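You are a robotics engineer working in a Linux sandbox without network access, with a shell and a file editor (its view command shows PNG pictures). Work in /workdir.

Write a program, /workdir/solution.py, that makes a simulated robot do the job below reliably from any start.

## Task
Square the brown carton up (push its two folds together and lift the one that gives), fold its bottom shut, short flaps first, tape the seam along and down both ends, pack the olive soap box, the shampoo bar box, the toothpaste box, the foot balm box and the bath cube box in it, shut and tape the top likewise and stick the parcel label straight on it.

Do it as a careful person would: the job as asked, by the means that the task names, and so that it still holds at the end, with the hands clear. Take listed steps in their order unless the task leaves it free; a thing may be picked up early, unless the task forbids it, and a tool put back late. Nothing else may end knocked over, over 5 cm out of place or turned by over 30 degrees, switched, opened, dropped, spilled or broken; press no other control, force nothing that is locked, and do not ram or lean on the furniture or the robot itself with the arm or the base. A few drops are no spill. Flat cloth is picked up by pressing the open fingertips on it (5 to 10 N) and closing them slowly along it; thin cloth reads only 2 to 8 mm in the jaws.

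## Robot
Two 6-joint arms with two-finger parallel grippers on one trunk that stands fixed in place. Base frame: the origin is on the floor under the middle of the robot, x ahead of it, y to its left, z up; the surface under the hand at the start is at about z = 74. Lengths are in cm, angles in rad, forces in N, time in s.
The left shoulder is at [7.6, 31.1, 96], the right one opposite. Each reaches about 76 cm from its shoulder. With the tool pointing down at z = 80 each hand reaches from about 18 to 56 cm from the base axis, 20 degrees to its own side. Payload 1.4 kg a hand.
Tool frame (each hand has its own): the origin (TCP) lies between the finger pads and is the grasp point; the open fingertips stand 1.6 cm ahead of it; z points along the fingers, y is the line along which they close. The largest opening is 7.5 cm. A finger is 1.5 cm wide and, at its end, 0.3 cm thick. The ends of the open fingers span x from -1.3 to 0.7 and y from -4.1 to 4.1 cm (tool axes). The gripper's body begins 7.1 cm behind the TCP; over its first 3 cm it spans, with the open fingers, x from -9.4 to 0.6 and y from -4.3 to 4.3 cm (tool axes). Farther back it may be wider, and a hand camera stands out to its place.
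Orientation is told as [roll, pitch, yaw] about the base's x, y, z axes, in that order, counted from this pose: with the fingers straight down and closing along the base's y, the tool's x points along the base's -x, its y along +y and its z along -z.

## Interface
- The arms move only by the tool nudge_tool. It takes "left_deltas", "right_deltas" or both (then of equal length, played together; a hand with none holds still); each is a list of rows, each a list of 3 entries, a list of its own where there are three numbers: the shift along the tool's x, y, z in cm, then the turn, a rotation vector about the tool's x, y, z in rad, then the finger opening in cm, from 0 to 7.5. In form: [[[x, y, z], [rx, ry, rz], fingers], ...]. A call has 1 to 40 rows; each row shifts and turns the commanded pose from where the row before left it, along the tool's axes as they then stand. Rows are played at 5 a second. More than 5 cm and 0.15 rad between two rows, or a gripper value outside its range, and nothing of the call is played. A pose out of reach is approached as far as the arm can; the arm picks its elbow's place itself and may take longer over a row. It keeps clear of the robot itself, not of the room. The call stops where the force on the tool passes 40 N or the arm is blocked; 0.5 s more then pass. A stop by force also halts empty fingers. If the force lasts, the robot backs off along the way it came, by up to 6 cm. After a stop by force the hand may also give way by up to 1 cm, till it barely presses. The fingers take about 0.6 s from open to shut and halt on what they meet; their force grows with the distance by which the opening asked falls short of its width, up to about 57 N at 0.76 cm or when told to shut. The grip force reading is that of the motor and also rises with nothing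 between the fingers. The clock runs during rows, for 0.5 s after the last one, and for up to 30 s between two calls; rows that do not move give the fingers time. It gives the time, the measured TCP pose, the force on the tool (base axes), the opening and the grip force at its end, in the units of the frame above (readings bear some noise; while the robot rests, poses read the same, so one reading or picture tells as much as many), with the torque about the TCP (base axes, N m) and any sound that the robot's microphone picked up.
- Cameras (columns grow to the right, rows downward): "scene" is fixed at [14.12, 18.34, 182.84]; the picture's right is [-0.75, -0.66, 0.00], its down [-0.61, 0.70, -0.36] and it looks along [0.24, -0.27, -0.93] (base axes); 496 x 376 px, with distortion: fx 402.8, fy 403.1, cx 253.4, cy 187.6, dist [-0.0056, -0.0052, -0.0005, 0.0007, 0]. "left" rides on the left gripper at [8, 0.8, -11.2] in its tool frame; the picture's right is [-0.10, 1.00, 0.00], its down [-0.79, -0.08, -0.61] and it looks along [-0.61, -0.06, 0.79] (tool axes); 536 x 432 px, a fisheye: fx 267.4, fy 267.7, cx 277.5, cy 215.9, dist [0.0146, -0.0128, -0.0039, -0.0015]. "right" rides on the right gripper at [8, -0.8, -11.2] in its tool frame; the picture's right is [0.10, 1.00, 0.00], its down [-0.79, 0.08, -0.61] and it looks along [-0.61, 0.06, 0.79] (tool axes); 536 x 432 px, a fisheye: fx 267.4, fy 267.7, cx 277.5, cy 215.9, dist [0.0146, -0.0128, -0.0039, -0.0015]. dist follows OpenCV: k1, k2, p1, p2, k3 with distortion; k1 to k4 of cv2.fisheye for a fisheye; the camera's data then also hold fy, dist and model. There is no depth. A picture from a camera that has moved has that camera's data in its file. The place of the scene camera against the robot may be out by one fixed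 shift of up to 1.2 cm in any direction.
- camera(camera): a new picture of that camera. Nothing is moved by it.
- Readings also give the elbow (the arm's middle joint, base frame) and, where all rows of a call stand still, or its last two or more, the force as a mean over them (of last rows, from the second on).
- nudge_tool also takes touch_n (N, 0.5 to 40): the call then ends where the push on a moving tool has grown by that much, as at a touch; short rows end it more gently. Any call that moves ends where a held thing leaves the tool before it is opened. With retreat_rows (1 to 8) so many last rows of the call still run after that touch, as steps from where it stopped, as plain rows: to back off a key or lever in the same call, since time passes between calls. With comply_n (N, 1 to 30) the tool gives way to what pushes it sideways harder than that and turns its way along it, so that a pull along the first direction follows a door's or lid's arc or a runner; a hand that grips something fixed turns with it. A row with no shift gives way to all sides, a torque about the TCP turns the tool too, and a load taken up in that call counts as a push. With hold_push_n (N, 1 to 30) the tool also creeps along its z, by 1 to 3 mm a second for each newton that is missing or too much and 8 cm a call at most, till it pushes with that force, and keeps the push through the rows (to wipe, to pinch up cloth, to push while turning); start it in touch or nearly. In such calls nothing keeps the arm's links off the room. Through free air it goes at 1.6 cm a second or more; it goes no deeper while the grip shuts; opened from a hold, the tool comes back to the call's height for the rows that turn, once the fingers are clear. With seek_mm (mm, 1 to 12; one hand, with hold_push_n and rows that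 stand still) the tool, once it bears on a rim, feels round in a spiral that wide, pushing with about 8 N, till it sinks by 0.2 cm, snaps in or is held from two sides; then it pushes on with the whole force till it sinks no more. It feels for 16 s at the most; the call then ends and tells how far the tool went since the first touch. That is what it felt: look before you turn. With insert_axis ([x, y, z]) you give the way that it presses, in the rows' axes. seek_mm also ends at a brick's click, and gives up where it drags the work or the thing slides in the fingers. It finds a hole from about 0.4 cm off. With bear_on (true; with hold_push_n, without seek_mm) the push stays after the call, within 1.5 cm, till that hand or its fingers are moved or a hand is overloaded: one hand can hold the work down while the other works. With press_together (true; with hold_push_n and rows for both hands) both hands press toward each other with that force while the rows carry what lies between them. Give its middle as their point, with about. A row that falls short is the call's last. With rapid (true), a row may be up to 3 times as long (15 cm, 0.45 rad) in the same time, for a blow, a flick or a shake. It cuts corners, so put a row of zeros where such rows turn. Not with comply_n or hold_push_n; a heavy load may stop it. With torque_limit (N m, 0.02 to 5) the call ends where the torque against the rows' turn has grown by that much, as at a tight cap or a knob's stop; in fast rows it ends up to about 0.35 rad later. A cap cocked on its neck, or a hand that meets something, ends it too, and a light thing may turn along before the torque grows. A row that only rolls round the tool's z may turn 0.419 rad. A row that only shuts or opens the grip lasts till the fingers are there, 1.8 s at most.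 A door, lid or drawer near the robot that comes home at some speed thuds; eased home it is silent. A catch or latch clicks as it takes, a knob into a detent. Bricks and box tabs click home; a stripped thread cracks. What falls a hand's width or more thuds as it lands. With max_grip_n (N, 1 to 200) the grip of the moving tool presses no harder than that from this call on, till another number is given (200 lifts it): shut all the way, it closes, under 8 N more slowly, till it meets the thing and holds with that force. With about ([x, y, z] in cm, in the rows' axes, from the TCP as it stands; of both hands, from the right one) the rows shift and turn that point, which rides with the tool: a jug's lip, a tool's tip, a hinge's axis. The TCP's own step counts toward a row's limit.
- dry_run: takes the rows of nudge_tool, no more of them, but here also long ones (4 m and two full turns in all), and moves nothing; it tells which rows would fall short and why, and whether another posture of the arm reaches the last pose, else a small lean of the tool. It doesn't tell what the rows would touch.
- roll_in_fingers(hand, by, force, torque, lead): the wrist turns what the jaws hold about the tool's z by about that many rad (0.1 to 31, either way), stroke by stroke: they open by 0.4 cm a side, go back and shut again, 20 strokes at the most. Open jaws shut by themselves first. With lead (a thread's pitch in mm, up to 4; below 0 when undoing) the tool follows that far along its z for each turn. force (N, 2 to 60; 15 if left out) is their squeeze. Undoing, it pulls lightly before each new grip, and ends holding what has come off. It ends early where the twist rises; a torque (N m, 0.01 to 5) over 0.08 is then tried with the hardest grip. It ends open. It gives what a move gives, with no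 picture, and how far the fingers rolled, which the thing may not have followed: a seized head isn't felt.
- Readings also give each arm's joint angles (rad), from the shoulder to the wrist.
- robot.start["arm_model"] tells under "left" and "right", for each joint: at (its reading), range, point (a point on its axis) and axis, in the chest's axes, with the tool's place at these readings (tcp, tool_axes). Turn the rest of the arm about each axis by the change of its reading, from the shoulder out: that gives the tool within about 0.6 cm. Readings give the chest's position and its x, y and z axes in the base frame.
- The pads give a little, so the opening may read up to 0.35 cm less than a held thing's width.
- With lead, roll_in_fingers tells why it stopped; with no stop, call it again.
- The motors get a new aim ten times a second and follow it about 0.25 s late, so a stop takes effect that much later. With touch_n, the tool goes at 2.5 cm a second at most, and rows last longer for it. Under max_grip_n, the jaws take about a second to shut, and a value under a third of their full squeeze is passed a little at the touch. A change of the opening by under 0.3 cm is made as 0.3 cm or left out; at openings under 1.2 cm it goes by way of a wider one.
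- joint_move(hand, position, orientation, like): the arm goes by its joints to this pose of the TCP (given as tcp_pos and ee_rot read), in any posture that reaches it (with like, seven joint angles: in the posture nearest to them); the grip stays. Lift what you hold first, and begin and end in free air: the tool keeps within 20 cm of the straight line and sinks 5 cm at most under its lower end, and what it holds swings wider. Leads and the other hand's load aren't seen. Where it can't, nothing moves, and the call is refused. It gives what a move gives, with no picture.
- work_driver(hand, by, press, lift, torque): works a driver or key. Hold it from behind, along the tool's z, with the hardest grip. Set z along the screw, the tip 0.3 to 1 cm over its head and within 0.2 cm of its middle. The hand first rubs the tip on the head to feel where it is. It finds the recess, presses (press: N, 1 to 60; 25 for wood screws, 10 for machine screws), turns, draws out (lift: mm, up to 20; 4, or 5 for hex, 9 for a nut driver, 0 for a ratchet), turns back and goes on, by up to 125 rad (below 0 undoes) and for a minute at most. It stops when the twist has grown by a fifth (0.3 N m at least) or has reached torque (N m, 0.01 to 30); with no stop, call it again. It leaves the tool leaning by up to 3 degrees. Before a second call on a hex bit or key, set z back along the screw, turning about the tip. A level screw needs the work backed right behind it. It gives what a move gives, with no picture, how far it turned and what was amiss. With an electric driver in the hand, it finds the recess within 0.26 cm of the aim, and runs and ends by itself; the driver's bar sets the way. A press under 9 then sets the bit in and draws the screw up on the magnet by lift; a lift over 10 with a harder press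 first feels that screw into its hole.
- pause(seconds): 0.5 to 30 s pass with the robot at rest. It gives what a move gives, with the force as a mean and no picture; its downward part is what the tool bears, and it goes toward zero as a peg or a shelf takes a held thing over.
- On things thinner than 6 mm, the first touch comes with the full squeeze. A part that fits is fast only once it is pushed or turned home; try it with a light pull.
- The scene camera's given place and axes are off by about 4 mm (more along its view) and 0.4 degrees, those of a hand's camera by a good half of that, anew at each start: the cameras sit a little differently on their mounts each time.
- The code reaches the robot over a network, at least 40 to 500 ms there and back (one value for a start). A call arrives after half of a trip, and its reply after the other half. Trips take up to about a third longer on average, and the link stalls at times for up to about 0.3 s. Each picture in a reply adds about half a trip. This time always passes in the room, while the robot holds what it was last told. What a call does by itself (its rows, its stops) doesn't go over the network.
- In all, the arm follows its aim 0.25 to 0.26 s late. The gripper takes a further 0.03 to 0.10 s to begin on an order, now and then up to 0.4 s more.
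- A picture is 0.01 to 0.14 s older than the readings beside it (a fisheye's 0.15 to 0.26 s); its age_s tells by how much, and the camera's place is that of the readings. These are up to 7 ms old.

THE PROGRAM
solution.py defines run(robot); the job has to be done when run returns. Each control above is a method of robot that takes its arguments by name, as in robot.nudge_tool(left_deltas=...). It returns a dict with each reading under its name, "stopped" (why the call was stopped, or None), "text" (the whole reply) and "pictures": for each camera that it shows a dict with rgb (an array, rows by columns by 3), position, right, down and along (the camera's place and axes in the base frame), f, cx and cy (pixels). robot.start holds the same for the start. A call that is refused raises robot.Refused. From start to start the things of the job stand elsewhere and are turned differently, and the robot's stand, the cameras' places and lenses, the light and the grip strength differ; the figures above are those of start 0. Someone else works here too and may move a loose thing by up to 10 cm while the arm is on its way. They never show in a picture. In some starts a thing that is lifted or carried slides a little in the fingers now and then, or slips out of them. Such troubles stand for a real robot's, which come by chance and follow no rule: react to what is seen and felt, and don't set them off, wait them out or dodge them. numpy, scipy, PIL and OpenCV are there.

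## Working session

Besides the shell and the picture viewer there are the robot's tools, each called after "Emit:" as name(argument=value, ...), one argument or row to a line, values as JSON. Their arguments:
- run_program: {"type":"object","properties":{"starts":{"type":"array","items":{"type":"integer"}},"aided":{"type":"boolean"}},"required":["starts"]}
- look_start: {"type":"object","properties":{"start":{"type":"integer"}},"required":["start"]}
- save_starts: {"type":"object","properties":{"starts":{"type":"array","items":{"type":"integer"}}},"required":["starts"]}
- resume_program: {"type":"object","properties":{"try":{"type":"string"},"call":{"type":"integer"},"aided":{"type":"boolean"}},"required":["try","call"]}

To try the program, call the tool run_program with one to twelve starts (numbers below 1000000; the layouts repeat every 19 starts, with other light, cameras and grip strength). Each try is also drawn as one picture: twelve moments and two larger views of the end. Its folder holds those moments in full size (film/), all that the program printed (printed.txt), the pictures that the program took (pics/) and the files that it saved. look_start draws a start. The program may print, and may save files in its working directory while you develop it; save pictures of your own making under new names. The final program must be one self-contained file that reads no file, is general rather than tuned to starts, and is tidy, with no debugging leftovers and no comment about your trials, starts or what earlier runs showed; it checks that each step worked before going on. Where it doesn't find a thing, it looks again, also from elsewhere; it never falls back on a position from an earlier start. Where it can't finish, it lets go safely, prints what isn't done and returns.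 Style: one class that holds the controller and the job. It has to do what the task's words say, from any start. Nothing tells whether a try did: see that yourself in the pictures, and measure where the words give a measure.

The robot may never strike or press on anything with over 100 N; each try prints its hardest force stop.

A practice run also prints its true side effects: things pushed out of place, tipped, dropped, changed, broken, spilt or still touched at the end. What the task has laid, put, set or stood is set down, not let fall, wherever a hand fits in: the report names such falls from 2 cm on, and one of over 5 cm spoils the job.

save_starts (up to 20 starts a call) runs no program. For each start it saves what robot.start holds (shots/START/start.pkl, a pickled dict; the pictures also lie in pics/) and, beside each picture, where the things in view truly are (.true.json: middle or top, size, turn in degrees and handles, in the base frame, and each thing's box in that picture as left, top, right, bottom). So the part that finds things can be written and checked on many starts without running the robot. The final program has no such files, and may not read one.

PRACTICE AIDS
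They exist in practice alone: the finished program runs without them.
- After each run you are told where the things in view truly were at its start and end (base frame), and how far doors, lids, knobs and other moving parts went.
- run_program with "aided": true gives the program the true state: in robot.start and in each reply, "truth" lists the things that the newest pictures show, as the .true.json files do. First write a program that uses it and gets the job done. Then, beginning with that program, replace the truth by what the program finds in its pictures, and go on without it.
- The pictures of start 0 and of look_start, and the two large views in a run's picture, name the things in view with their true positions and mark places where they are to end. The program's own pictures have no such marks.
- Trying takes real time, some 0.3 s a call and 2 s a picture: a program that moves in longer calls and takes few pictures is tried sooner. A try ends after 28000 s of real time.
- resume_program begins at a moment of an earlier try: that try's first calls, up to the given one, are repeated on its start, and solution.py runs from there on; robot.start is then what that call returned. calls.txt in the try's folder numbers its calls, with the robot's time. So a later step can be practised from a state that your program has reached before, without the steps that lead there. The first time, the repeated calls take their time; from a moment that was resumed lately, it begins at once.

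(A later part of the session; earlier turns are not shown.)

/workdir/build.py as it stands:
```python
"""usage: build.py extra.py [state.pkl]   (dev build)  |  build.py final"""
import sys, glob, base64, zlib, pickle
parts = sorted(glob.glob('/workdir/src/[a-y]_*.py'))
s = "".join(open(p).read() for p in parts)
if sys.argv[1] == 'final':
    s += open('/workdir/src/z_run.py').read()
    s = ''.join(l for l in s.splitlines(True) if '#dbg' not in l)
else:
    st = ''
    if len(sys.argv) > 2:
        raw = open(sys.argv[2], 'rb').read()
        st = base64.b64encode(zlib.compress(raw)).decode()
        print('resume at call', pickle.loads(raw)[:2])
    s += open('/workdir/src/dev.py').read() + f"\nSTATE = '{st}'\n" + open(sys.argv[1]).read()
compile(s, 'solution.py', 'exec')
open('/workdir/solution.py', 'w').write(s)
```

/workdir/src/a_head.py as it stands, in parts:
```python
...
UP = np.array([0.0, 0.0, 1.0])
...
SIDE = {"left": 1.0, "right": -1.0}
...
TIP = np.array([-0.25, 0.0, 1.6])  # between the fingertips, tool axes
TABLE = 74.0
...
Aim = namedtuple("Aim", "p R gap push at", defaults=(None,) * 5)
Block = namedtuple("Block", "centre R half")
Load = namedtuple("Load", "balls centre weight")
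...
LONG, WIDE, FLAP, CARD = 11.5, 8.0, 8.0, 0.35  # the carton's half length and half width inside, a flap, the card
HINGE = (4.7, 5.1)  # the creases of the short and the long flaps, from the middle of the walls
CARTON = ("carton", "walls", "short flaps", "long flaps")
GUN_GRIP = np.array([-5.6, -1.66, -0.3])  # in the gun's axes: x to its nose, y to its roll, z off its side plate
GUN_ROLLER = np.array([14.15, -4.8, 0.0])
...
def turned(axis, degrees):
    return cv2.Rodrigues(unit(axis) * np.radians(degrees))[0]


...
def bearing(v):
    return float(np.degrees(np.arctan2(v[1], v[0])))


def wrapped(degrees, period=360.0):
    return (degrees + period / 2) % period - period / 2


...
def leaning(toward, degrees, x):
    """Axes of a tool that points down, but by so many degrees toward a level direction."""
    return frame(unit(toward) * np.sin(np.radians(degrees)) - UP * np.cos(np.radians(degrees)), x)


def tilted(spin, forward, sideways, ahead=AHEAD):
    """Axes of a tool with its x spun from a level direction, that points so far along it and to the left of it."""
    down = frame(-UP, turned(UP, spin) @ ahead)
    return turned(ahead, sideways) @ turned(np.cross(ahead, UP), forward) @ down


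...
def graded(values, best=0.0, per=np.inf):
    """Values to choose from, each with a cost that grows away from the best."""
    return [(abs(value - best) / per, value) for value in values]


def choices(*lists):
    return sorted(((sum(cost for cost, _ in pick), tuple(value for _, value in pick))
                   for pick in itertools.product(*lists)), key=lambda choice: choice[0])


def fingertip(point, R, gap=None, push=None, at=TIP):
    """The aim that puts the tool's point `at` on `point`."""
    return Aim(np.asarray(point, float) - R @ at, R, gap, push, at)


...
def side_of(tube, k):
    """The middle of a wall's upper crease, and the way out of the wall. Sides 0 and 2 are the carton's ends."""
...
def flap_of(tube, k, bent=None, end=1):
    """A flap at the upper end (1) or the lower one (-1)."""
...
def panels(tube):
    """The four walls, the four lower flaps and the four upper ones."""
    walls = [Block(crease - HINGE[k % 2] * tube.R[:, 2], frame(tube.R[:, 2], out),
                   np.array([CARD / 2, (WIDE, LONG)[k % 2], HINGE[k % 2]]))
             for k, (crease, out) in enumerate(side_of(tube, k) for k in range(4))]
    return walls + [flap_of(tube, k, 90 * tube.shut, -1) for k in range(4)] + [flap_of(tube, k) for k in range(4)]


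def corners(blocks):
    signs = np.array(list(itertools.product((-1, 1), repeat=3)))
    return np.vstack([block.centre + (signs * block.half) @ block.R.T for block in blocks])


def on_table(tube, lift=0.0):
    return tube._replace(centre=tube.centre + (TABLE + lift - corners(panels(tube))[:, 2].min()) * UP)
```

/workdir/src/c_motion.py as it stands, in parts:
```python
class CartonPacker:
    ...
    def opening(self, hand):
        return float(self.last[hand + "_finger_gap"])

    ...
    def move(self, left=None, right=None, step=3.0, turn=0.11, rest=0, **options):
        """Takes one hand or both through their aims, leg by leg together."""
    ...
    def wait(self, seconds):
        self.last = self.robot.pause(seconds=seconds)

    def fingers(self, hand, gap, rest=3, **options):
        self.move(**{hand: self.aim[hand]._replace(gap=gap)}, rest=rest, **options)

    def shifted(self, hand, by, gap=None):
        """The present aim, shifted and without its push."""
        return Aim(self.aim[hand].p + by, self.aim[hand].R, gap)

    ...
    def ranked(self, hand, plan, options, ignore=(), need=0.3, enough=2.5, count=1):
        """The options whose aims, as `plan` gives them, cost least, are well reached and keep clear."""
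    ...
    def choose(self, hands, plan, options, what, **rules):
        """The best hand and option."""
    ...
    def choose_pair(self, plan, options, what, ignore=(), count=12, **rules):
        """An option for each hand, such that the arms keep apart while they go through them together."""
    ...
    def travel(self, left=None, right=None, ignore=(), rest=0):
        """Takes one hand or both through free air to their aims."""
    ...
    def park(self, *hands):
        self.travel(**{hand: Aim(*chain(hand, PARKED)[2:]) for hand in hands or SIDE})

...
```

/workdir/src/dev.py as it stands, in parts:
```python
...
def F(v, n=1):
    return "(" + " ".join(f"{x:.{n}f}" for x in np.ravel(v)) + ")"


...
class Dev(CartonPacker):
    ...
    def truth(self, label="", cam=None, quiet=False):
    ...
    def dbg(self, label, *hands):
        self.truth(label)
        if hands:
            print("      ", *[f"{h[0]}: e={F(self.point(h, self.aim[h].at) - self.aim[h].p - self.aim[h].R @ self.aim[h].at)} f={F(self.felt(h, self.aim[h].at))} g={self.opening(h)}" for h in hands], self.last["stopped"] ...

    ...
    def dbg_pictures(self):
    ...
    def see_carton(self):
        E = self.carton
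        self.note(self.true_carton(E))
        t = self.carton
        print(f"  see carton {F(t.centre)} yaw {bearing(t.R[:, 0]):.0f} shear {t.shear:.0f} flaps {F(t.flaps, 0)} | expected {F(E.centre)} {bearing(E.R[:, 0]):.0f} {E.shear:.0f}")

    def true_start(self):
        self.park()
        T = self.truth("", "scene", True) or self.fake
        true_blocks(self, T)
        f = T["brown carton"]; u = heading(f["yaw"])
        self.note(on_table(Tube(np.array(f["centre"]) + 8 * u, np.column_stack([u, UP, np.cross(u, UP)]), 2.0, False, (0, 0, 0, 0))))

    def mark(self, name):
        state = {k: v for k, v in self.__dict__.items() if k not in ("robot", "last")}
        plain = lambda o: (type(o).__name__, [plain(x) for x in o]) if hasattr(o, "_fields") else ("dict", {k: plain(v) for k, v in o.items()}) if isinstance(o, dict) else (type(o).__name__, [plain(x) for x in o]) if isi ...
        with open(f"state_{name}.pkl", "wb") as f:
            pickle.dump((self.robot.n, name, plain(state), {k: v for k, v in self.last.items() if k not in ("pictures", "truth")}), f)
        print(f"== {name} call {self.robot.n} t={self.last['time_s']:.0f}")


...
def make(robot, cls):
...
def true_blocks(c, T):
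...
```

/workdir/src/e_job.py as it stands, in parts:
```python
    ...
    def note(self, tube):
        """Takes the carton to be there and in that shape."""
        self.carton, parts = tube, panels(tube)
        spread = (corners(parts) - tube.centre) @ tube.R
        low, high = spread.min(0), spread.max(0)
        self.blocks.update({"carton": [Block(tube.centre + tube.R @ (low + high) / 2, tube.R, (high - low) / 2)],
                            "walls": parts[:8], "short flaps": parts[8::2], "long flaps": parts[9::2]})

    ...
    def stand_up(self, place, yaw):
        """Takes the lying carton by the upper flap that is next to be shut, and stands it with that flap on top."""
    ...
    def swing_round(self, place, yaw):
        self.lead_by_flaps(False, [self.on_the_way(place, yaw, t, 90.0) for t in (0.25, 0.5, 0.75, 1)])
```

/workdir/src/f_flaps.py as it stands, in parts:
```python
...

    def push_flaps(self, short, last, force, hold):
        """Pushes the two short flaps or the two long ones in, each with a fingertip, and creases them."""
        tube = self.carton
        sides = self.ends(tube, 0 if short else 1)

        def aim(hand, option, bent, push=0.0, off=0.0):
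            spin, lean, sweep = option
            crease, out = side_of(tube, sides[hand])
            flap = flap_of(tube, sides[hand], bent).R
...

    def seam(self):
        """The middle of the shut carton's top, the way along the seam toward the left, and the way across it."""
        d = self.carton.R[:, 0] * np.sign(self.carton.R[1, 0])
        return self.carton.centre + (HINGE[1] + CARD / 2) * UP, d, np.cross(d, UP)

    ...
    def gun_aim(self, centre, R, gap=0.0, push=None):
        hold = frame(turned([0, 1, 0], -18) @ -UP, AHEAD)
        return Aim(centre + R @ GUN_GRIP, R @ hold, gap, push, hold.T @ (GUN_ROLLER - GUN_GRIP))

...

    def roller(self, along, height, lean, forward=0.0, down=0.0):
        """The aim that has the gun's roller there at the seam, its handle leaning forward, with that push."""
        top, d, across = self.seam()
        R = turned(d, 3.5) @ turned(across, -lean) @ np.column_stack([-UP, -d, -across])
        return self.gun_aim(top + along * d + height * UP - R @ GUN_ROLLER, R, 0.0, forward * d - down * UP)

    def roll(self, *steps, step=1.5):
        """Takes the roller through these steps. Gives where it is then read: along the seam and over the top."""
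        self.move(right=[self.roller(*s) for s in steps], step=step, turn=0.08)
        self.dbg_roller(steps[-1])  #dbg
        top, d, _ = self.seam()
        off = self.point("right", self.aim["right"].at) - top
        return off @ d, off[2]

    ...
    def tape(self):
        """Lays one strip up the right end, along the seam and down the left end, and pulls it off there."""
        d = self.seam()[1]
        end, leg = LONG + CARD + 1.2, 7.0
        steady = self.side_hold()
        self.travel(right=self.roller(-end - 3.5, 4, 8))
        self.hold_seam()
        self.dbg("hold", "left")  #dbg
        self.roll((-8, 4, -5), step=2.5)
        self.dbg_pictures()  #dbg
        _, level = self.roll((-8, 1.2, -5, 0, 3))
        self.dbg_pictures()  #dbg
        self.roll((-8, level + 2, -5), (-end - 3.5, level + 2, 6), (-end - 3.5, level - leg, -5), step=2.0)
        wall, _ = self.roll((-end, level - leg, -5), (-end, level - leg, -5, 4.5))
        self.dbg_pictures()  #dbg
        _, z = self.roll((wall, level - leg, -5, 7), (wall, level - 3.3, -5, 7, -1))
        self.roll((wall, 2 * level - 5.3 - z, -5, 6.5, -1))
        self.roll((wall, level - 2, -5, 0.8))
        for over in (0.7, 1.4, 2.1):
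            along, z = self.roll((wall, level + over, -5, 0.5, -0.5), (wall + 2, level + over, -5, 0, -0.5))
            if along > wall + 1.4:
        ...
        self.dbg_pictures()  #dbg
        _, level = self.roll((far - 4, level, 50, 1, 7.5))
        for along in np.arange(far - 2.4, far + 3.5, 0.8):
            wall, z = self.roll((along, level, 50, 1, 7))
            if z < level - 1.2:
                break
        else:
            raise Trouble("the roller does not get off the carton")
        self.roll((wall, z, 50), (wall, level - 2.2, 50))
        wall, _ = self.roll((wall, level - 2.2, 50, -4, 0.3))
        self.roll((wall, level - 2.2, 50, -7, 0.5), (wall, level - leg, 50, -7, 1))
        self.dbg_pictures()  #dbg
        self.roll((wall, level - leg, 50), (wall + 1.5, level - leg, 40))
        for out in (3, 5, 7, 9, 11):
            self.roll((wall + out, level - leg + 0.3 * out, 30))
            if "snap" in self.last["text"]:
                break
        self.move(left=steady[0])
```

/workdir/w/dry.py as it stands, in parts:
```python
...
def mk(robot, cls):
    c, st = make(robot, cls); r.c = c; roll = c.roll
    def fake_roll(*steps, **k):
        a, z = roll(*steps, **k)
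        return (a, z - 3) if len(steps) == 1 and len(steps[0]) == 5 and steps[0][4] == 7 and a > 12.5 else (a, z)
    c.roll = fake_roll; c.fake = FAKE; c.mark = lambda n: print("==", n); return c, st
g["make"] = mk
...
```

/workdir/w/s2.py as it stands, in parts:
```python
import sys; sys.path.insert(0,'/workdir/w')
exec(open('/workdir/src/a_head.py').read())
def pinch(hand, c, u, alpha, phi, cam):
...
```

View /workdir/w/m.png

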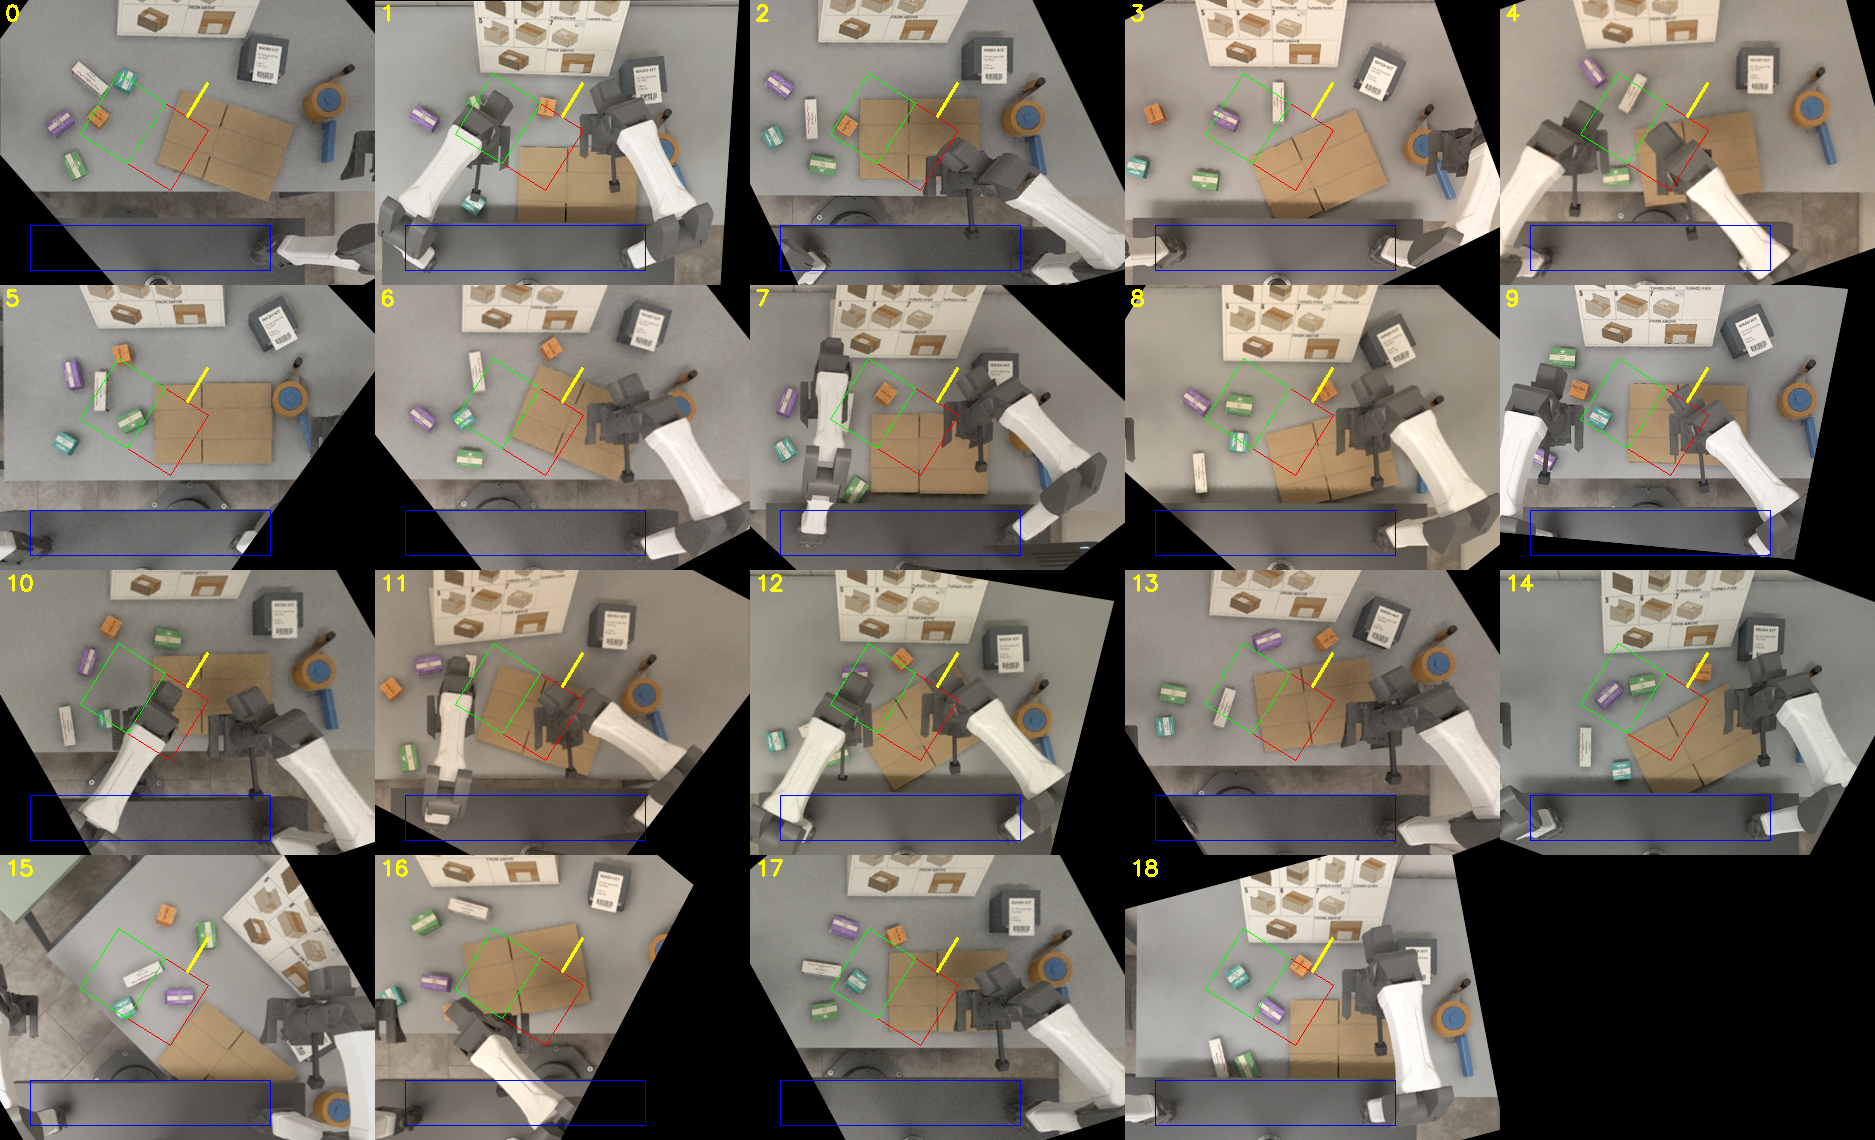

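```bash
cd /workdir; python3 - <<'EOF'
p='src/f_flaps.py'; s=open(p).read()
s=s.replace('''    def roller(self, along, height, lean, forward=0.0, down=0.0):
        """The aim that has the gun's roller there at the seam, its handle leaning forward, with that push."""
        top, d, across = self.seam()
        R = turned(d, 3.5) @ turned(across, -lean) @ np.column_stack([-UP, -d, -across])
        return self.gun_aim(top + along * d + height * UP - R @ GUN_ROLLER, R, 0.0, forward * d - down * UP)
''','''    def roller(self, along, height, lean, forward=0.0, down=0.0, aside=0.0):
        """The aim that has the gun's roller there at the seam, its handle leaning forward, with that push."""
        top, d, across = self.seam()
        R = turned(d, 3.5) @ turned(across, -lean) @ np.column_stack([-UP, -d, -across])
        spot = top + along * d + height * UP + (aside + self.roller_offset) * across
        return self.gun_aim(spot - R @ GUN_ROLLER, R, 0.0, forward * d - down * UP)
''')
s=s.replace('''        _, level = self.roll((-8, 1.2, -5, 0, 3))
        self.dbg_pictures()  #dbg
        self.roll((-8, level + 2, -5), (-end''','''        _, level = self.roll((-8, 3.5, -5, 0, 0, -5.5), (-8, 1.2, -5, 0, 3, -5.5))
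        self.roll((-8, level + 2, -5, 0, 0, -5.5), (-end''')
s=s.replace('''        end, leg = LONG + CARD + 1.2, 7.0
''','''        end, leg = LONG + CARD + 1.2, 7.0
        self.roller_offset = 0.0
''')
s=s.replace('''        self.roll((wall, level - 2.2, 50, -7, 0.5), (wall, level - leg, 50, -7, 1))''','''        self.roll((wall, level - 2.2, 50, -5, 0.5), (wall, level - leg - 0.6, 50, -5, 1))''')
s=s.replace("self.roll((wall, z, 50), (wall, level - 2.2, 50))\n        wall, _ = self.roll((wall, level - 2.2, 50, -4, 0.3))",
"self.roll((wall, z, 50), (wall, level - 2.6, 50))\n        wall, _ = self.roll((wall - 1.5, level - 2.6, 50, -3, 0.8))")
s=s.replace("self.roll((wall, level - 2.2, 50, -5, 0.5)","self.roll((wall, level - 2.4, 50, -5, 0.8)")
open(p,'w').write(s)
p='src/e_job.py'; s=open(p).read()
s+='''
    def tip_over(self, shift):
        """Lays the standing carton on its side: the left hand pushes, the right one stops its foot and lets it down."""
        _, d, n = self.seam()
        start = self.carton._replace(R=self.carton.R * [1, -1, -1], shut=True, flaps=(0, 0, 0, 0))
        half, height = WIDE + CARD, 2 * HINGE[1] + FLAP + CARD / 2
        foot = np.array([*start.centre[:2], TABLE]) + (shift - half) * n

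        def tipped(angle):
            turn = turned(d, -angle)
            return start._replace(centre=foot + turn @ (start.centre + shift * n - foot), R=turn @ start.R)

        def stop(hand, spin, lean, sweep):
            R = tilted(spin, lean, sweep, n)
            return [fingertip(foot + along * n + z * UP, R, 0.0)
                    for along, z in ((-shift - 3.5, 4.0), (-shift - 2, 1.6), (-0.3, 1.6), (-4, 3.0))]

        def tip(hand, option, angle, off=0.0):
            spot = ((2 * half + 0.3 + off) * n + (height - 2.0) * UP if hand == "left" else
                    (2 * half - 4.5) * n + (height + 1.8 + off) * UP)
            return fingertip(foot + turned(d, -angle) @ spot, tilted(*option, -SIDE[hand] * n), 0.0)

        def plan(hand, *option):
            return [tip(hand, option, angle, 1.5) for angle in
                    ((0, 20, 35, 50, 50, 50) if hand == "left" else (20, 20, 35, 50, 70, 90))]

        options = choices(graded(range(0, 360, 30)), graded(range(20, 71, 10), 50, 80), graded(range(-45, 46, 15), 0, 90))
        self.blocks["walls"] = [panels(tipped(17))[k] for k in range(12)]
        stopping = stop("right", *self.choose(["right"], lambda *o: stop(*o)[2:], options, "stop the carton's foot",
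                                              ignore=("carton", "short flaps", "long flaps"), need=-0.5, enough=0.5)[1])
        self.note(self.carton)
        chosen = self.choose_pair(plan, options, "tip the carton", CARTON, count=20)

        def both(*angles):
            return {hand: [tip(hand, chosen[hand], angle) for angle in angles] for hand in SIDE}

        self.travel(left=tip("left", chosen["left"], 0, 3.0), right=stopping[0])
        self.move(right=stopping[1:3], step=1.2)
        self.dbg("slid", "right")  #dbg
        self.move(left=both(0, 7, 14, 19)["left"], step=1.0)
        self.dbg("tilted", *SIDE)  #dbg
        self.note(tipped(19))
        self.move(right=stopping[3], step=2.0)
        self.travel(right=tip("right", chosen["right"], 19, 2.0), ignore=("carton",))
        self.move(**both(*range(22, 51, 7)), step=1.2)
        self.dbg("over", *SIDE)  #dbg
        self.move(right=both(58, 66, 74, 82, 90)["right"], step=1.2)
        self.dbg("down", *SIDE)  #dbg
        self.move(left=self.shifted("left", 4 * UP + 2 * n), right=tip("right", chosen["right"], 88, 4.0))
        self.note(on_table(tipped(90)))
'''
open(p,'w').write(s)
EOF
cat > w/e34.py <<'EOF'

PACK = (np.array([41.0, -4.0]), -45)
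def run(robot):
    c, stage = make(robot, Dev)
    steps = ["back", "tipped", "upright"]
    todo = steps[steps.index(stage) + 1 if stage else 0:]
    for step in todo:
        if step == "tipped":
            c.tip_over(4.0); c.see_carton()
        if step == "upright":
            c.park("right"); c.stand_up(*PACK); c.park(); c.see_carton()
        c.mark(step)
EOF
python3 build.py w/e34.py runs/059_start17/state_back.pkl; time python3 w/dry.py
```

```text
resume at call (114, 'back')
   choose stop the carton's foot [(np.float64(-0.42), 'right', (60, 50, 0))]
   pair tip the carton -0.17 {'left': (0, 50, 15), 'right': (60, 50, 0)} ['(0.29 5.26)', '(0.52 6.09)']
       r: e=(-0.0 -0.0 -0.0) f=(0.0 -0.0 0.0) g=0.0 
       l: e=(0.0 -0.0 -0.0) f=(0.0 -0.0 -0.0) g=0.0 r: e=(-0.0 -0.0 -0.0) f=(0.0 -0.0 0.0) g=0.0 
       l: e=(0.0 -0.0 -0.0) f=(0.0 -0.0 -0.0) g=0.0 r: e=(-0.0 0.0 -0.0) f=(0.0 0.0 0.0) g=0.0 
       l: e=(0.0 -0.0 -0.0) f=(0.0 -0.0 -0.0) g=0.0 r: e=(0.0 0.0 -0.0) f=(0.0 0.0 -0.0) g=0.0 
  see carton (34.3 -22.9 82.3) yaw -26 shear 88 flaps (0 0 0 0) | expected (34.3 -22.9 82.3) -26 88
== tipped
   choose stand the carton up [(np.float64(-0.31), 'left', (0, 30, 10, -1, -19.0))]
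       l: e=(0.0 0.0 0.0) f=(0.0 -0.0 -0.0) g=0.0 
       l: e=(0.0 0.0 0.0) f=(0.0 -0.0 -0.0) g=0.0 
       l: e=(0.0 0.0 0.0) f=(0.0 -0.0 -0.0) g=0.0 
  see carton (41.0 -4.0 79.3) yaw -45 shear 88 flaps (0 0 0 0) | expected (41.0 -4.0 79.3) -45 88
== upright
calls 17 time 42
real	0m1.712s
user	0m1.757s
sys	0m0.080s
```

Emit:
resume_program(
  try="059_start17",
  call=114,
  aided=true,
)

```text
start 17: the program ran to its end; ended at 297 s after 19 calls; force stops 0; side effects: none; picture: runs/060_start17/film.png
truly, at the start (base frame, cm): brown carton middle [44.0, -7.0, 74.2], turned -90.0 degrees; olive soap box middle [37.2, 25.6, 75.5], turned -82.0 degrees; brown carton inside top [39.5, -7.0, 82.3], turned -90.0 degrees; shampoo bar box middle [47.0, 14.9, 75.5], turned 52.0 degrees; toothpaste box middle [51.0, 26.6, 75.5], turned 82.0 degrees; foot balm box middle [61.7, 2.4, 75.8], turned -160.0 degrees; bath cube box middle [64.6, 19.1, 75.6], turned -110.0 degrees; parcel label middle [66.0, -35.0, 81.5], turned -90.0 degrees; brown carton front bottom flap middle [34.9, -7.0, 74.2], turned to 0.0 degrees (shut 90.0, open 0.0); brown carton left bottom flap middle [35.3, -3.5, 74.8], turned to 0.0 degrees (shut 90.0, open 0.0); brown carton back bottom flap middle [34.9, -23.0, 75.1], turned to 0.0 degrees (shut 90.0, open 0.0); brown carton left wall middle [44.0, -3.5, 74.8], turned to 2.0 degrees (shut 90.0, open 0.0); brown carton back wall middle [44.0, -23.0, 75.1], turned to 178.0 degrees (shut 90.0, open 0.0); brown carton front top flap middle [53.1, -7.0, 74.2], turned to 0.0 degrees (shut 90.0, open 0.0); brown carton left top flap middle [52.7, -3.5, 74.8], turned to 0.0 degrees (shut 90.0, open 0.0); brown carton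 back top flap middle [53.1, -23.0, 75.1], turned to 0.0 degrees (shut 90.0, open 0.0)
truly, at the end (base frame, cm): brown carton middle [46.6, 1.0, 79.2], turned -44.0 degrees; olive soap box middle [37.2, 25.6, 75.5], turned -82.0 degrees; brown carton inside top [40.9, -4.9, 74.8], turned -44.0 degrees; shampoo bar box middle [47.0, 14.9, 75.5], turned 52.0 degrees; toothpaste box middle [51.0, 26.6, 75.5], turned 82.0 degrees; foot balm box middle [61.7, 2.4, 75.8], turned -160.0 degrees; bath cube box middle [64.6, 19.1, 75.6], turned -110.0 degrees; parcel label middle [66.0, -35.0, 81.5], turned -90.0 degrees
truly, parts that move: brown carton front bottom flap turns from 90 (shut) to 0 (open) degrees: 0 at the start, 0 to 90.5 on the way, 90.4 at the end; brown carton left bottom flap turns from 90 (shut) to 0 (open) degrees: 0 at the start, 0 to 99.2 on the way, 99.1 at the end; brown carton back bottom flap turns from 90 (shut) to 0 (open) degrees: 0 at the start, 0 to 90.6 on the way, 90.5 at the end; brown carton left wall turns from 90 (shut) to 0 (open) degrees: 2 at the start, 2 to 87.9 on the way, 87.6 at the end; brown carton back wall turns from 90 (shut) to 0 (open) degrees: 178 at the start, 92.1 to 178 on the way, 92.4 at the end; brown carton front top flap turns from 90 (shut) to 0 (open) degrees: 0 at the start, 0 to 1.3 on the way, 1.2 at the end; brown carton left top flap turns from 90 (shut) to 0 (open) degrees: 0 at the start, -1.3 to 0 on the way, -1.2 at the end; brown carton back top flap turns from 90 (shut) to 0 (open) degrees: 0 at the start, -7.5 to 1.7 on the way, 0.1 at the end
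   choose stop the carton's foot [(np.float64(-0.42), 'right', (60, 50, 0))]
   pair tip the carton -0.17 {'left': (0, 50, 15), 'right': (60, 50, 0)} ['(0.29 5.26)', '(0.52 6.09)']
  T116 slid wall=88 bbf=90 btf=1 fbf=90 ftf=1 lbf=99 ltf=-1 rbf=100 ([39.7, -11.0, 87.1], -27.0, 90) 
       r: e=(-0.3 -0.1 -0.1) f=(0.4 0.7 -0.7) g=0.0 
  T117 tilted wall=88 bbf=90 btf=1 fbf=90 ftf=1 lbf=99 ltf=-1 rbf=100 ([37.8, -14.4, 86.4], -30.0, 70) 
       l: e=(0.3 0.3 -0.0) f=(0.6 -1.7 -0.6) g=0.0 r: e=(-0.3 -0.1 -0.1) f=(0.3 0.7 -0.9) g=0.0 
  T120 over wall=88 bbf=90 btf=1 fbf=90 lbf=99 rbf=100 ([34.5, -20.2, 81.0], -30.0, 32) 
       l: e=(0.2 0.1 -0.1) f=(0.5 -1.3 -0.2) g=0.0 r: e=(0.0 -0.1 -0.2) f=(0.2 0.2 0.2) g=0.0 
  T121 down wall=88 bbf=90 btf=1 fbf=90 lbf=99 rbf=100 ([36.3, -17.2, 74.2], -27.0, 0) 
       l: e=(0.2 0.1 -0.1) f=(0.4 -1.2 -0.2) g=0.0 r: e=(-0.0 -0.1 0.0) f=(0.9 1.0 -1.0) g=0.0 
  see carton (36.3 -17.2 82.3) yaw -27 shear 90 flaps (1 1 -1 1) | expected (34.3 -22.9 82.3) -26 88
== tipped call 123 t=273
   choose stand the carton up [(np.float64(-0.29), 'left', (0, 30, 10, -1, -18.0))]
  T127 gripped wall=88 bbf=90 btf=-8 ftf=1 ltf=-1 rtf=1 ([36.5, -17.1, 74.4], -28.0, 1) 
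       l: e=(0.2 0.1 0.4) f=(0.2 -1.0 -0.5) g=0.29 
  T128 turned wall=88 bbf=90 btf=-2 ftf=1 ltf=-1 rtf=1 ([46.2, 0.9, 80.1], -44.0, 87) 
       l: e=(-0.2 0.4 -0.2) f=(1.3 -0.5 -0.2) g=0.29 
  T129 down wall=88 bbf=90 ftf=1 ltf=-1 rtf=1 ([46.6, 0.9, 79.4], -44.0, 90) 
       l: e=(-0.1 0.3 0.2) f=(1.2 -0.8 -1.3) g=0.29 
  see carton (40.9 -4.9 79.3) yaw -44 shear 90 flaps (1 1 -1 1) | expected (41.0 -4.0 79.3) -45 90
== upright call 133 t=297
```

View /workdir/runs/060_start17/film.png

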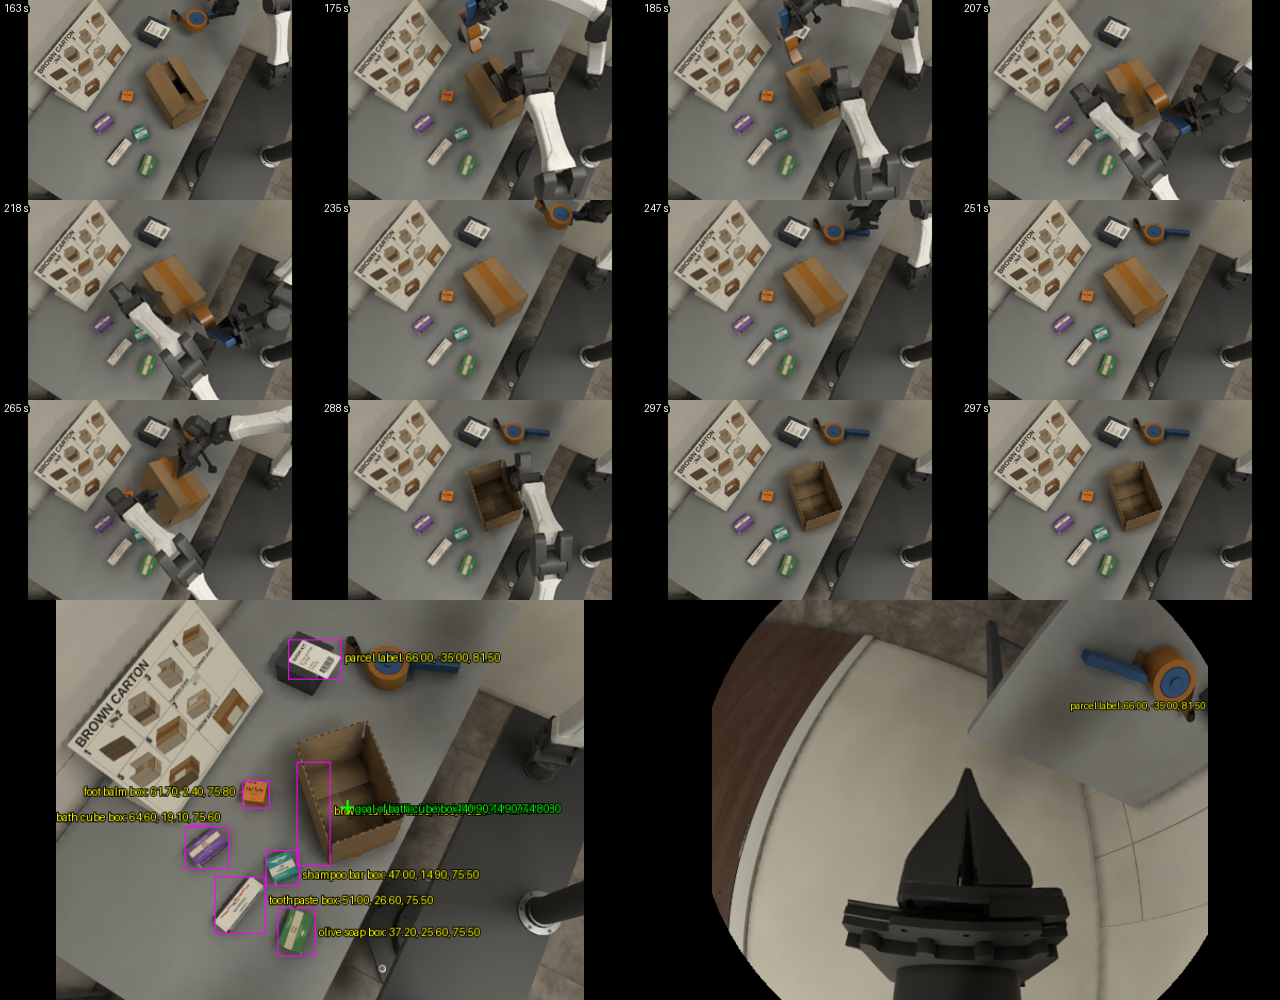

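```bash
cd /workdir
python3 - <<'EOF'
p='src/f_flaps.py'; s=open(p).read()
a=s.index("    def push_flaps"); b=s.index("    def seam(self)")
s=s[:a]+'''    def at_flap(self, k, posture, bent, push=0.0, off=0.0, along=0.0):
        """The aim that has the shut fingertips on the outside of a flap that is bent in so far."""
        spin, lean, sweep = posture
        crease, out = side_of(self.carton, k)
        flap = flap_of(self.carton, k, bent).R
        R = tilted(spin, min(lean, 171 - bent), sweep * np.interp(bent, [60, 130], [1, 0.3]), -out)
        radius = np.interp(bent, [0, 70], [6.3, 5.4]) if k % 2 else 6.3
        edge = TIP + np.array([0.75, 0.3, 0.0]) * np.clip(-5 * flap[:, 0] @ R, -1, 1)
        spot = crease + radius * flap[:, 2] + (0.2 + off) * flap[:, 0] + along * self.seam()[1]
        return fingertip(spot, R, 0.0, -push * flap[:, 0], edge)

    def folding(self, angles):
        """Flaps that go through these angles, for each side its own, as obstacles that give way to the fingertips."""
        ways = [[flap_of(self.carton, k, bent) for bent in way] for k, way in angles.items()]
        return [Block(np.array([[flap.centre - 2.0 * flap.R[:, 0]] for flap in way]),
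                      np.array([flap.R for flap in way]), way[0].half) for way in ways]

    def shut_short_flaps(self, left_limit):
        """Pushes the short flaps in and creases them: the right one so that it stays down, the left as far as it can."""
        tube, sides = self.carton, self.ends(self.carton)
        last = {"left": left_limit, "right": 152}

        def way(hand, count):
            return np.minimum(np.linspace(0, last["right"], count), last[hand])

        def plan(hand, *posture):
            return [self.at_flap(sides[hand], posture, 0, 0, 3.0),
                    *(self.at_flap(sides[hand], posture, bent, 4.5) for bent in way(hand, 6))]

        self.blocks["short flaps"] = self.folding({sides[hand]: [0, *way(hand, 6)] for hand in SIDE})
        try:
            chosen = self.choose_pair(plan, FLAP_POSTURES, "fold the short flaps", ("carton", "walls", *BOXES),
                                      need=1.0, enough=2.0, count=20)
        finally:
            self.note(tube)

        def both(steps):
            return {hand: [self.at_flap(sides[hand], chosen[hand], *step) for step in steps(hand)] for hand in SIDE}

        self.travel(**both(lambda hand: [(0, 0, 3.0)]))
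        self.move(**both(lambda hand: [(bent, min(4.5, bent / 5)) for bent in way(hand, 12)]), step=1.3)
        self.dbg("pushed", *SIDE)  #dbg
        self.wait(10)
        self.move(**both(lambda hand: [(last[hand] - back, 0, off) for back, off in
                                       ((12, 0), (30, 0), (45, 0), (58, 0), (60, 2))]), step=2.0)
        flaps = {sides[hand]: 0.75 * (last[hand] - 25) for hand in SIDE}
        self.note(tube._replace(flaps=tuple(flaps.get(k, 0) for k in range(4))))

    def shut_long_flaps(self):
        """Holds the left short flap down, astride the far long flap, and pushes in the near one, then the far one."""
        tube, sides = self.carton, self.ends(self.carton, 1)
        top, d, across = self.seam()
        along, angles = 6.3, np.linspace(0, 90, 9)

        def astride(z, push=0.0, off=0.0):
            return fingertip(top + along * d + (WIDE - 1.8 + off) * across + z * UP, leaning(d, 5, d), 4.8, -push * UP)

        def pusher(hand):
            def plan(_, *posture):
                return [self.at_flap(sides[hand], posture, 0, 0, 3.0, along),
                        *(self.at_flap(sides[hand], posture, bent, 8, 0, along) for bent in angles[::2])]

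            self.blocks["long flaps"] = self.folding({sides[hand]: [0, *angles[::2]]})
            try:
                posture = self.choose([hand], plan, FLAP_POSTURES, "fold a long flap", need=1.0, enough=2.0,
                                      ignore=("carton", "walls", "short flaps", *BOXES))[1]
            finally:
                self.note(self.carton)
            return [self.at_flap(sides[hand], posture, *step, along) for step in
                    [(0, 0, 3.0), *((bent, min(7 + bent / 30, bent / 3), 0) for bent in angles), (90, 15, 0),
                     (75, 0, 0), (55, 0, 0), (45, 0, 2)]]

        self.travel(left=astride(10.5, 0, 1.2))
        self.move(left=[astride(5, 0, 1.2), astride(0.5, 4), astride(-0.9, 9)], step=1.5)
        self.dbg("astride", "left")  #dbg
        right = pusher("right")
        self.travel(right=right[0])
        self.move(right=right[1:-3], step=1.3)
        self.dbg("near", *SIDE)  #dbg
        self.note(tube._replace(flaps=tuple(0 if k == sides["left"] else 90 for k in range(4))))
        self.move(left=[astride(0.5, 0, 0.6), astride(10.5, 0, 1.2)], step=2.5)
        left = pusher("left")
        self.travel(left=left[0])
        self.move(left=left[1:-3], step=1.3)
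        self.dbg("far", *SIDE)  #dbg
        self.wait(2)
        self.move(left=left[-3:], right=right[-3:], step=2.0)
        self.note(tube._replace(flaps=(90, 50, 90, 50)))

'''+s[b:]
open(p,'w').write(s)

p='src/a_head.py'; s=open(p).read()
s=s.replace('''GUN_GRIP =''','''BOXES = {"olive soap box": (8.2, 5.4, 3.0), "shampoo bar box": (5.8, 5.6, 3.0), "toothpaste box": (12.5, 3.6, 3.0),
         "foot balm box": (5.2, 5.0, 3.6), "bath cube box": (8.5, 4.6, 3.2)}
GUN_GRIP =''',1)
s=s.replace('''def fingertip(''','''FLAP_POSTURES = choices(graded(range(90, 271, 15), 180, 300), graded(range(0, 51, 10), 40, 50),
                        graded(range(-45, 46, 15), 0, 60))


def fingertip(''',1)
open(p,'w').write(s)

open('src/g_boxes.py','w').write('''
    # ---------------------------------------------------------------- the boxes

    @staticmethod
    def box_grip(box, quarter, pitch, offset, twist=0.0):
        """The tool's pose at a box, and the box's width between the fingers."""
        x = turned(UP, 90 * quarter) @ box.R[:, 0]
        R = turned(UP, twist) @ leaning(x, pitch, x)
        spot = box.centre + offset * x + (box.half[2] - 0.3) * UP
        return Aim(spot, R, 7.5), 2 * box.half[1 - quarter % 2]

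    @staticmethod
    def as_load(box, aim):
        r = box.half.min()
        spread = [np.linspace(r - half, half - r, int(half / r + 0.99)) for half in box.half]
        centres = (box.centre + np.array(list(itertools.product(*spread))) @ box.R.T - aim.p) @ aim.R
        return Load(np.column_stack([centres, np.full(len(centres), r + 0.2)]), (box.centre - aim.p) @ aim.R, 0.7)

    def box_grips(self, name, hand, twists=(0,)):
        """The ways in which a hand can take a box, the best first."""
        box = self.blocks[name][0]

        def plan(_, *option):
            aim = self.box_grip(box, *option)[0]
            return [aim._replace(p=aim.p + z * UP) for z in (7, 3, 0)]

        spare = min(box.half[0] - 2.0, 2.2)
        options = choices(graded((0, 1, 2, 3) if box.half[0] < 3 else (0, 2)), graded(range(-50, 41, 10), 0, 100),
                          graded((-spare, 0, spare) if spare > 1 else (0,), 0, 10), graded(twists, 0, 25))
        return self.ranked(hand, plan, options, (name,), need=0.2, enough=1.0, count=len(options))

    def pick(self, hand, name, grip):
        """Takes a box and lifts it. Tells whether it is in the fingers."""
        box = self.blocks[name][0]
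        aim, width = self.box_grip(box, *grip)
        self.travel(**{hand: aim._replace(p=aim.p + 7 * UP)})
        self.move(**{hand: aim}, step=2.0)
        self.fingers(hand, 0.0, rest=5, max_grip_n=14)
        self.dbg("picked " + name, hand)  #dbg
        if abs(self.opening(hand) - width) > 0.6:
            self.fingers(hand, 7.5)
            self.move(**{hand: self.shifted(hand, 7 * UP)})
            return False
        self.held[hand] = self.as_load(box, self.box_grip(box, *grip[:3])[0])
        del self.blocks[name]
        self.move(**{hand: self.shifted(hand, 7 * UP)}, step=2.0)
        return True

    def let_go(self, hand, name, box, gap):
        self.held[hand] = None
        self.fingers(hand, gap)
        self.blocks[name] = [box]

    def pack(self, name, along, row, height=0.0, shove=0.0):
        """Puts a box into the carton: so far toward its left end, in that row, on boxes so high, shoved up so far."""
        hand, box = "left", self.blocks[name][0]
        _, d, across = self.seam()
        floor = np.array([*self.carton.centre[:2], TABLE + 2 * CARD + height])

        def setting(grip, roll, tilt):
            aim, width = self.box_grip(box, *grip[:3])
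            lying = turned(UP, bearing(d) - bearing(box.R[:, 0]) - 90 * grip[0])
            turn = turned(d, -row * roll) @ turned(across, tilt) @ lying
            ends = (corners([box]) - box.centre) @ turn.T
            inner = ends[np.argmin(ends @ (UP + 0.1 * row * across))]
            centre = floor + along * d + row * (1.0 - row * inner @ across) * across - inner[2] * UP
            flat = Block(floor + (along + shove) * d + row * (1.0 + width / 2) * across + box.half[2] * UP,
                         lying @ box.R, box.half)
            return Aim(centre + turn @ (aim.p - box.centre), turn @ aim.R, width + 1.2), flat

        def plan(_, grip, roll, tilt):
            aim = setting(grip, roll, tilt)[0]
            return [aim._replace(p=aim.p + by) for by in (shove * d, 0 * d, 4 * UP, 9 * UP, (19.5 - height) * UP)]

        grips = [(-score, option) for score, option, _ in self.box_grips(name, hand)]
        options = choices(grips, graded((12, 18, 24) if row else (0,), 18, 40), graded((-8, 0, 8), 0, 30))
        grip, roll, tilt = self.choose([hand], plan, options, "pack the " + name, ignore=("carton", *BOXES),
                                       need=0.2, enough=1.4)[1]
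        if not self.pick(hand, name, grip):
            return False
        aims = plan(hand, grip, roll, tilt)
        self.travel(left=aims[-1]._replace(gap=0.0))
        self.move(left=[aim._replace(gap=0.0) for aim in aims[-2::-1]], step=2.0)
        self.dbg("set " + name, hand)  #dbg
        self.let_go(hand, name, setting(grip, roll, tilt)[1], aims[0].gap)
        self.move(left=[self.shifted(hand, 3 * UP), aims[3], aims[4]._replace(p=aims[4].p - 2 * UP)])
        return True

    def put_aside(self, name, spots):
        """Sets a box down on one of these spots, lying along the arm."""
        hand, box = "left", self.blocks[name][0]

        def setting(grip, spot, turn):
            aim = self.box_grip(box, *grip[:3])[0]
            lying = turned(UP, bearing(spot - np.array([6.0, 30.0, 0.0])) + turn - bearing(box.R[:, 0]) - 90 * grip[0])
            flat = Block(np.array([*spot[:2], box.centre[2]]), lying @ box.R, box.half)
            return Aim(flat.centre + lying @ (aim.p - box.centre), lying @ aim.R, 7.5), flat

        def plan(_, *option):
            aim = setting(*option)[0]
            return [aim, aim._replace(p=aim.p + 7 * UP)]

        grips = [(-score, option) for score, option, _ in self.box_grips(name, hand, (0, -15, 15, -28, 28))[:6]]
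        option = self.choose([hand], plan, choices(grips, spots, graded((180, 150, 210, 120, 240, 90, 270), 180, 100)),
                             "move the " + name, ignore=(name,), need=0.3, enough=1.0)[1]
        if not self.pick(hand, name, option[0]):
            return False
        down, over = plan(hand, *option)
        self.travel(left=over._replace(gap=0.0))
        self.move(left=down._replace(gap=0.0), step=2.0)
        self.let_go(hand, name, setting(*option)[1], 7.5)
        self.move(left=over)
        return True
''')
EOF
cat > w/e35.py <<'EOF'

FOLD, TAPE = (np.array([41.0, -4.0]), -90), (np.array([40.5, -7.0]), -31)
SLOTS = [("olive soap box", 6.6, 1, 0, 0), ("bath cube box", 6.4, -1, 0, 0), ("foot balm box", -2.2, 1, 0, 1.8),
         ("shampoo bar box", -2.9, -1, 0, 1.8), ("toothpaste box", 3.6, 0, 3.3, 0)]
def run(robot):
    c, stage = make(robot, Dev)
    steps = ["upright", "packed", "fold2", "shorts2", "swung2", "longs2"]
    todo = steps[steps.index(stage) + 1 if stage else 0:]
    for step in todo:
        if step == "packed":
            for name, *slot in SLOTS:
                try:
                    ok = c.pack(name, *slot)
                except Trouble as e:
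                    print(e)
                    c.put_aside(name, [(0, np.array([40.0, 38.0, 0]))])
                    true_blocks(c, c.truth("", "scene", True))
                    ok = c.pack(name, *slot)
                c.park("left"); c.see_carton(); c.true_boxes()
        if step == "fold2":
            c.swing_round(*FOLD); c.see_carton(); c.true_boxes()
        if step == "shorts2":
            c.shut_short_flaps(106); c.see_carton()
        if step == "swung2":
            c.swing_round(*TAPE); c.see_carton()
        if step == "longs2":
            c.shut_long_flaps(); c.see_carton()
        c.mark(step)
EOF
python3 - <<'EOF'
p='/workdir/src/dev.py'; s=open(p).read()
s=s.replace('''    def true_start(self):''','''    def true_boxes(self):
        top, d, n = self.seam()
        for t in self.robot.truth or []:
            p = np.array(t.get("centre", [999, 0, 0])) - top
            if t["name"] in BOXES and np.linalg.norm(p[:2]) < 14:
                print("       ", t["name"][:8], F([p @ d, p @ n, t["centre"][2] - TABLE]), "yaw", round(wrapped(t["yaw"] - bearing(d), 180)), "tilt", t["tilt"], t["foot_top_z"])

    def true_start(self):''')
open(p,'w').write(s)
EOF
python3 build.py w/e35.py runs/060_start17/state_upright.pkl; sed -i 's/c.fake = FAKE;/c.fake = FAKE; c.opening = lambda h: (c.aim[h].gap or getattr(c, "_w", 0)); bg = c.box_grip; c.box_grip = lambda *a: (lambda r: (setattr(c, "_w", r[1]), r)[1])(bg(*a));/' w/dry.py; time python3 w/dry.py
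```

```text
resume at call (133, 'upright')
   choose pack the olive soap box [(np.float64(-1.25), 'left', ((2, -20, np.float64(2.0999999999999996), 0), 18, 8))]
       l: e=(0.0 0.0 0.0) f=(0.0 -0.0 -0.0) g=5.4 
       l: e=(0.0 0.0 0.0) f=(0.0 -0.0 -0.0) g=5.4 
  see carton (40.9 -4.9 79.3) yaw -44 shear 90 flaps (1 1 -1 1) | expected (40.9 -4.9 79.3) -44 90
there is no way to pack the bath cube box
   choose move the bath cube box [(np.float64(-1.63), 'left', ((0, -50, 0, -28), array([40., 38.,  0.]), 180))]
       l: e=(0.0 0.0 0.0) f=(0.0 0.0 -0.0) g=4.6 
   choose pack the bath cube box [(np.float64(-1.25), 'left', ((0, -20, 2.2, 0), 18, 8))]
       l: e=(0.0 0.0 0.0) f=(0.0 -0.0 -0.0) g=4.6 
       l: e=(0.0 0.0 0.0) f=(0.0 -0.0 0.0) g=4.6 
  see carton (40.9 -4.9 79.3) yaw -44 shear 90 flaps (1 1 -1 1) | expected (40.9 -4.9 79.3) -44 90
there is no way to pack the foot balm box
   choose move the foot balm box [(np.float64(-0.71), 'left', ((3, -50, 0, 0), array([40., 38.,  0.]), 180))]
       l: e=(0.0 0.0 0.0) f=(-0.0 0.0 0.0) g=5.2 Traceback (most recent call last):
  File "<string>", line 1314, in run
  File "<string>", line 1104, in pack
  File "<string>", line 439, in choose
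Trouble: there is no way to pack the foot balm box

During handling of the above exception, another exception occurred:

Traceback (most recent call last):
  File "/workdir/w/dry.py", line 31, in <module>
    g["run"](r); print("calls", r.n, "time", round(r.t))
    ~~~~~~~~^^^
  File "<string>", line 1319, in run
  File "<string>", line 1104, in pack
  File "<string>", line 439, in choose
Trouble: there is no way to pack the foot balm box

real	0m2.889s
user	0m2.824s
sys	0m0.132s
```

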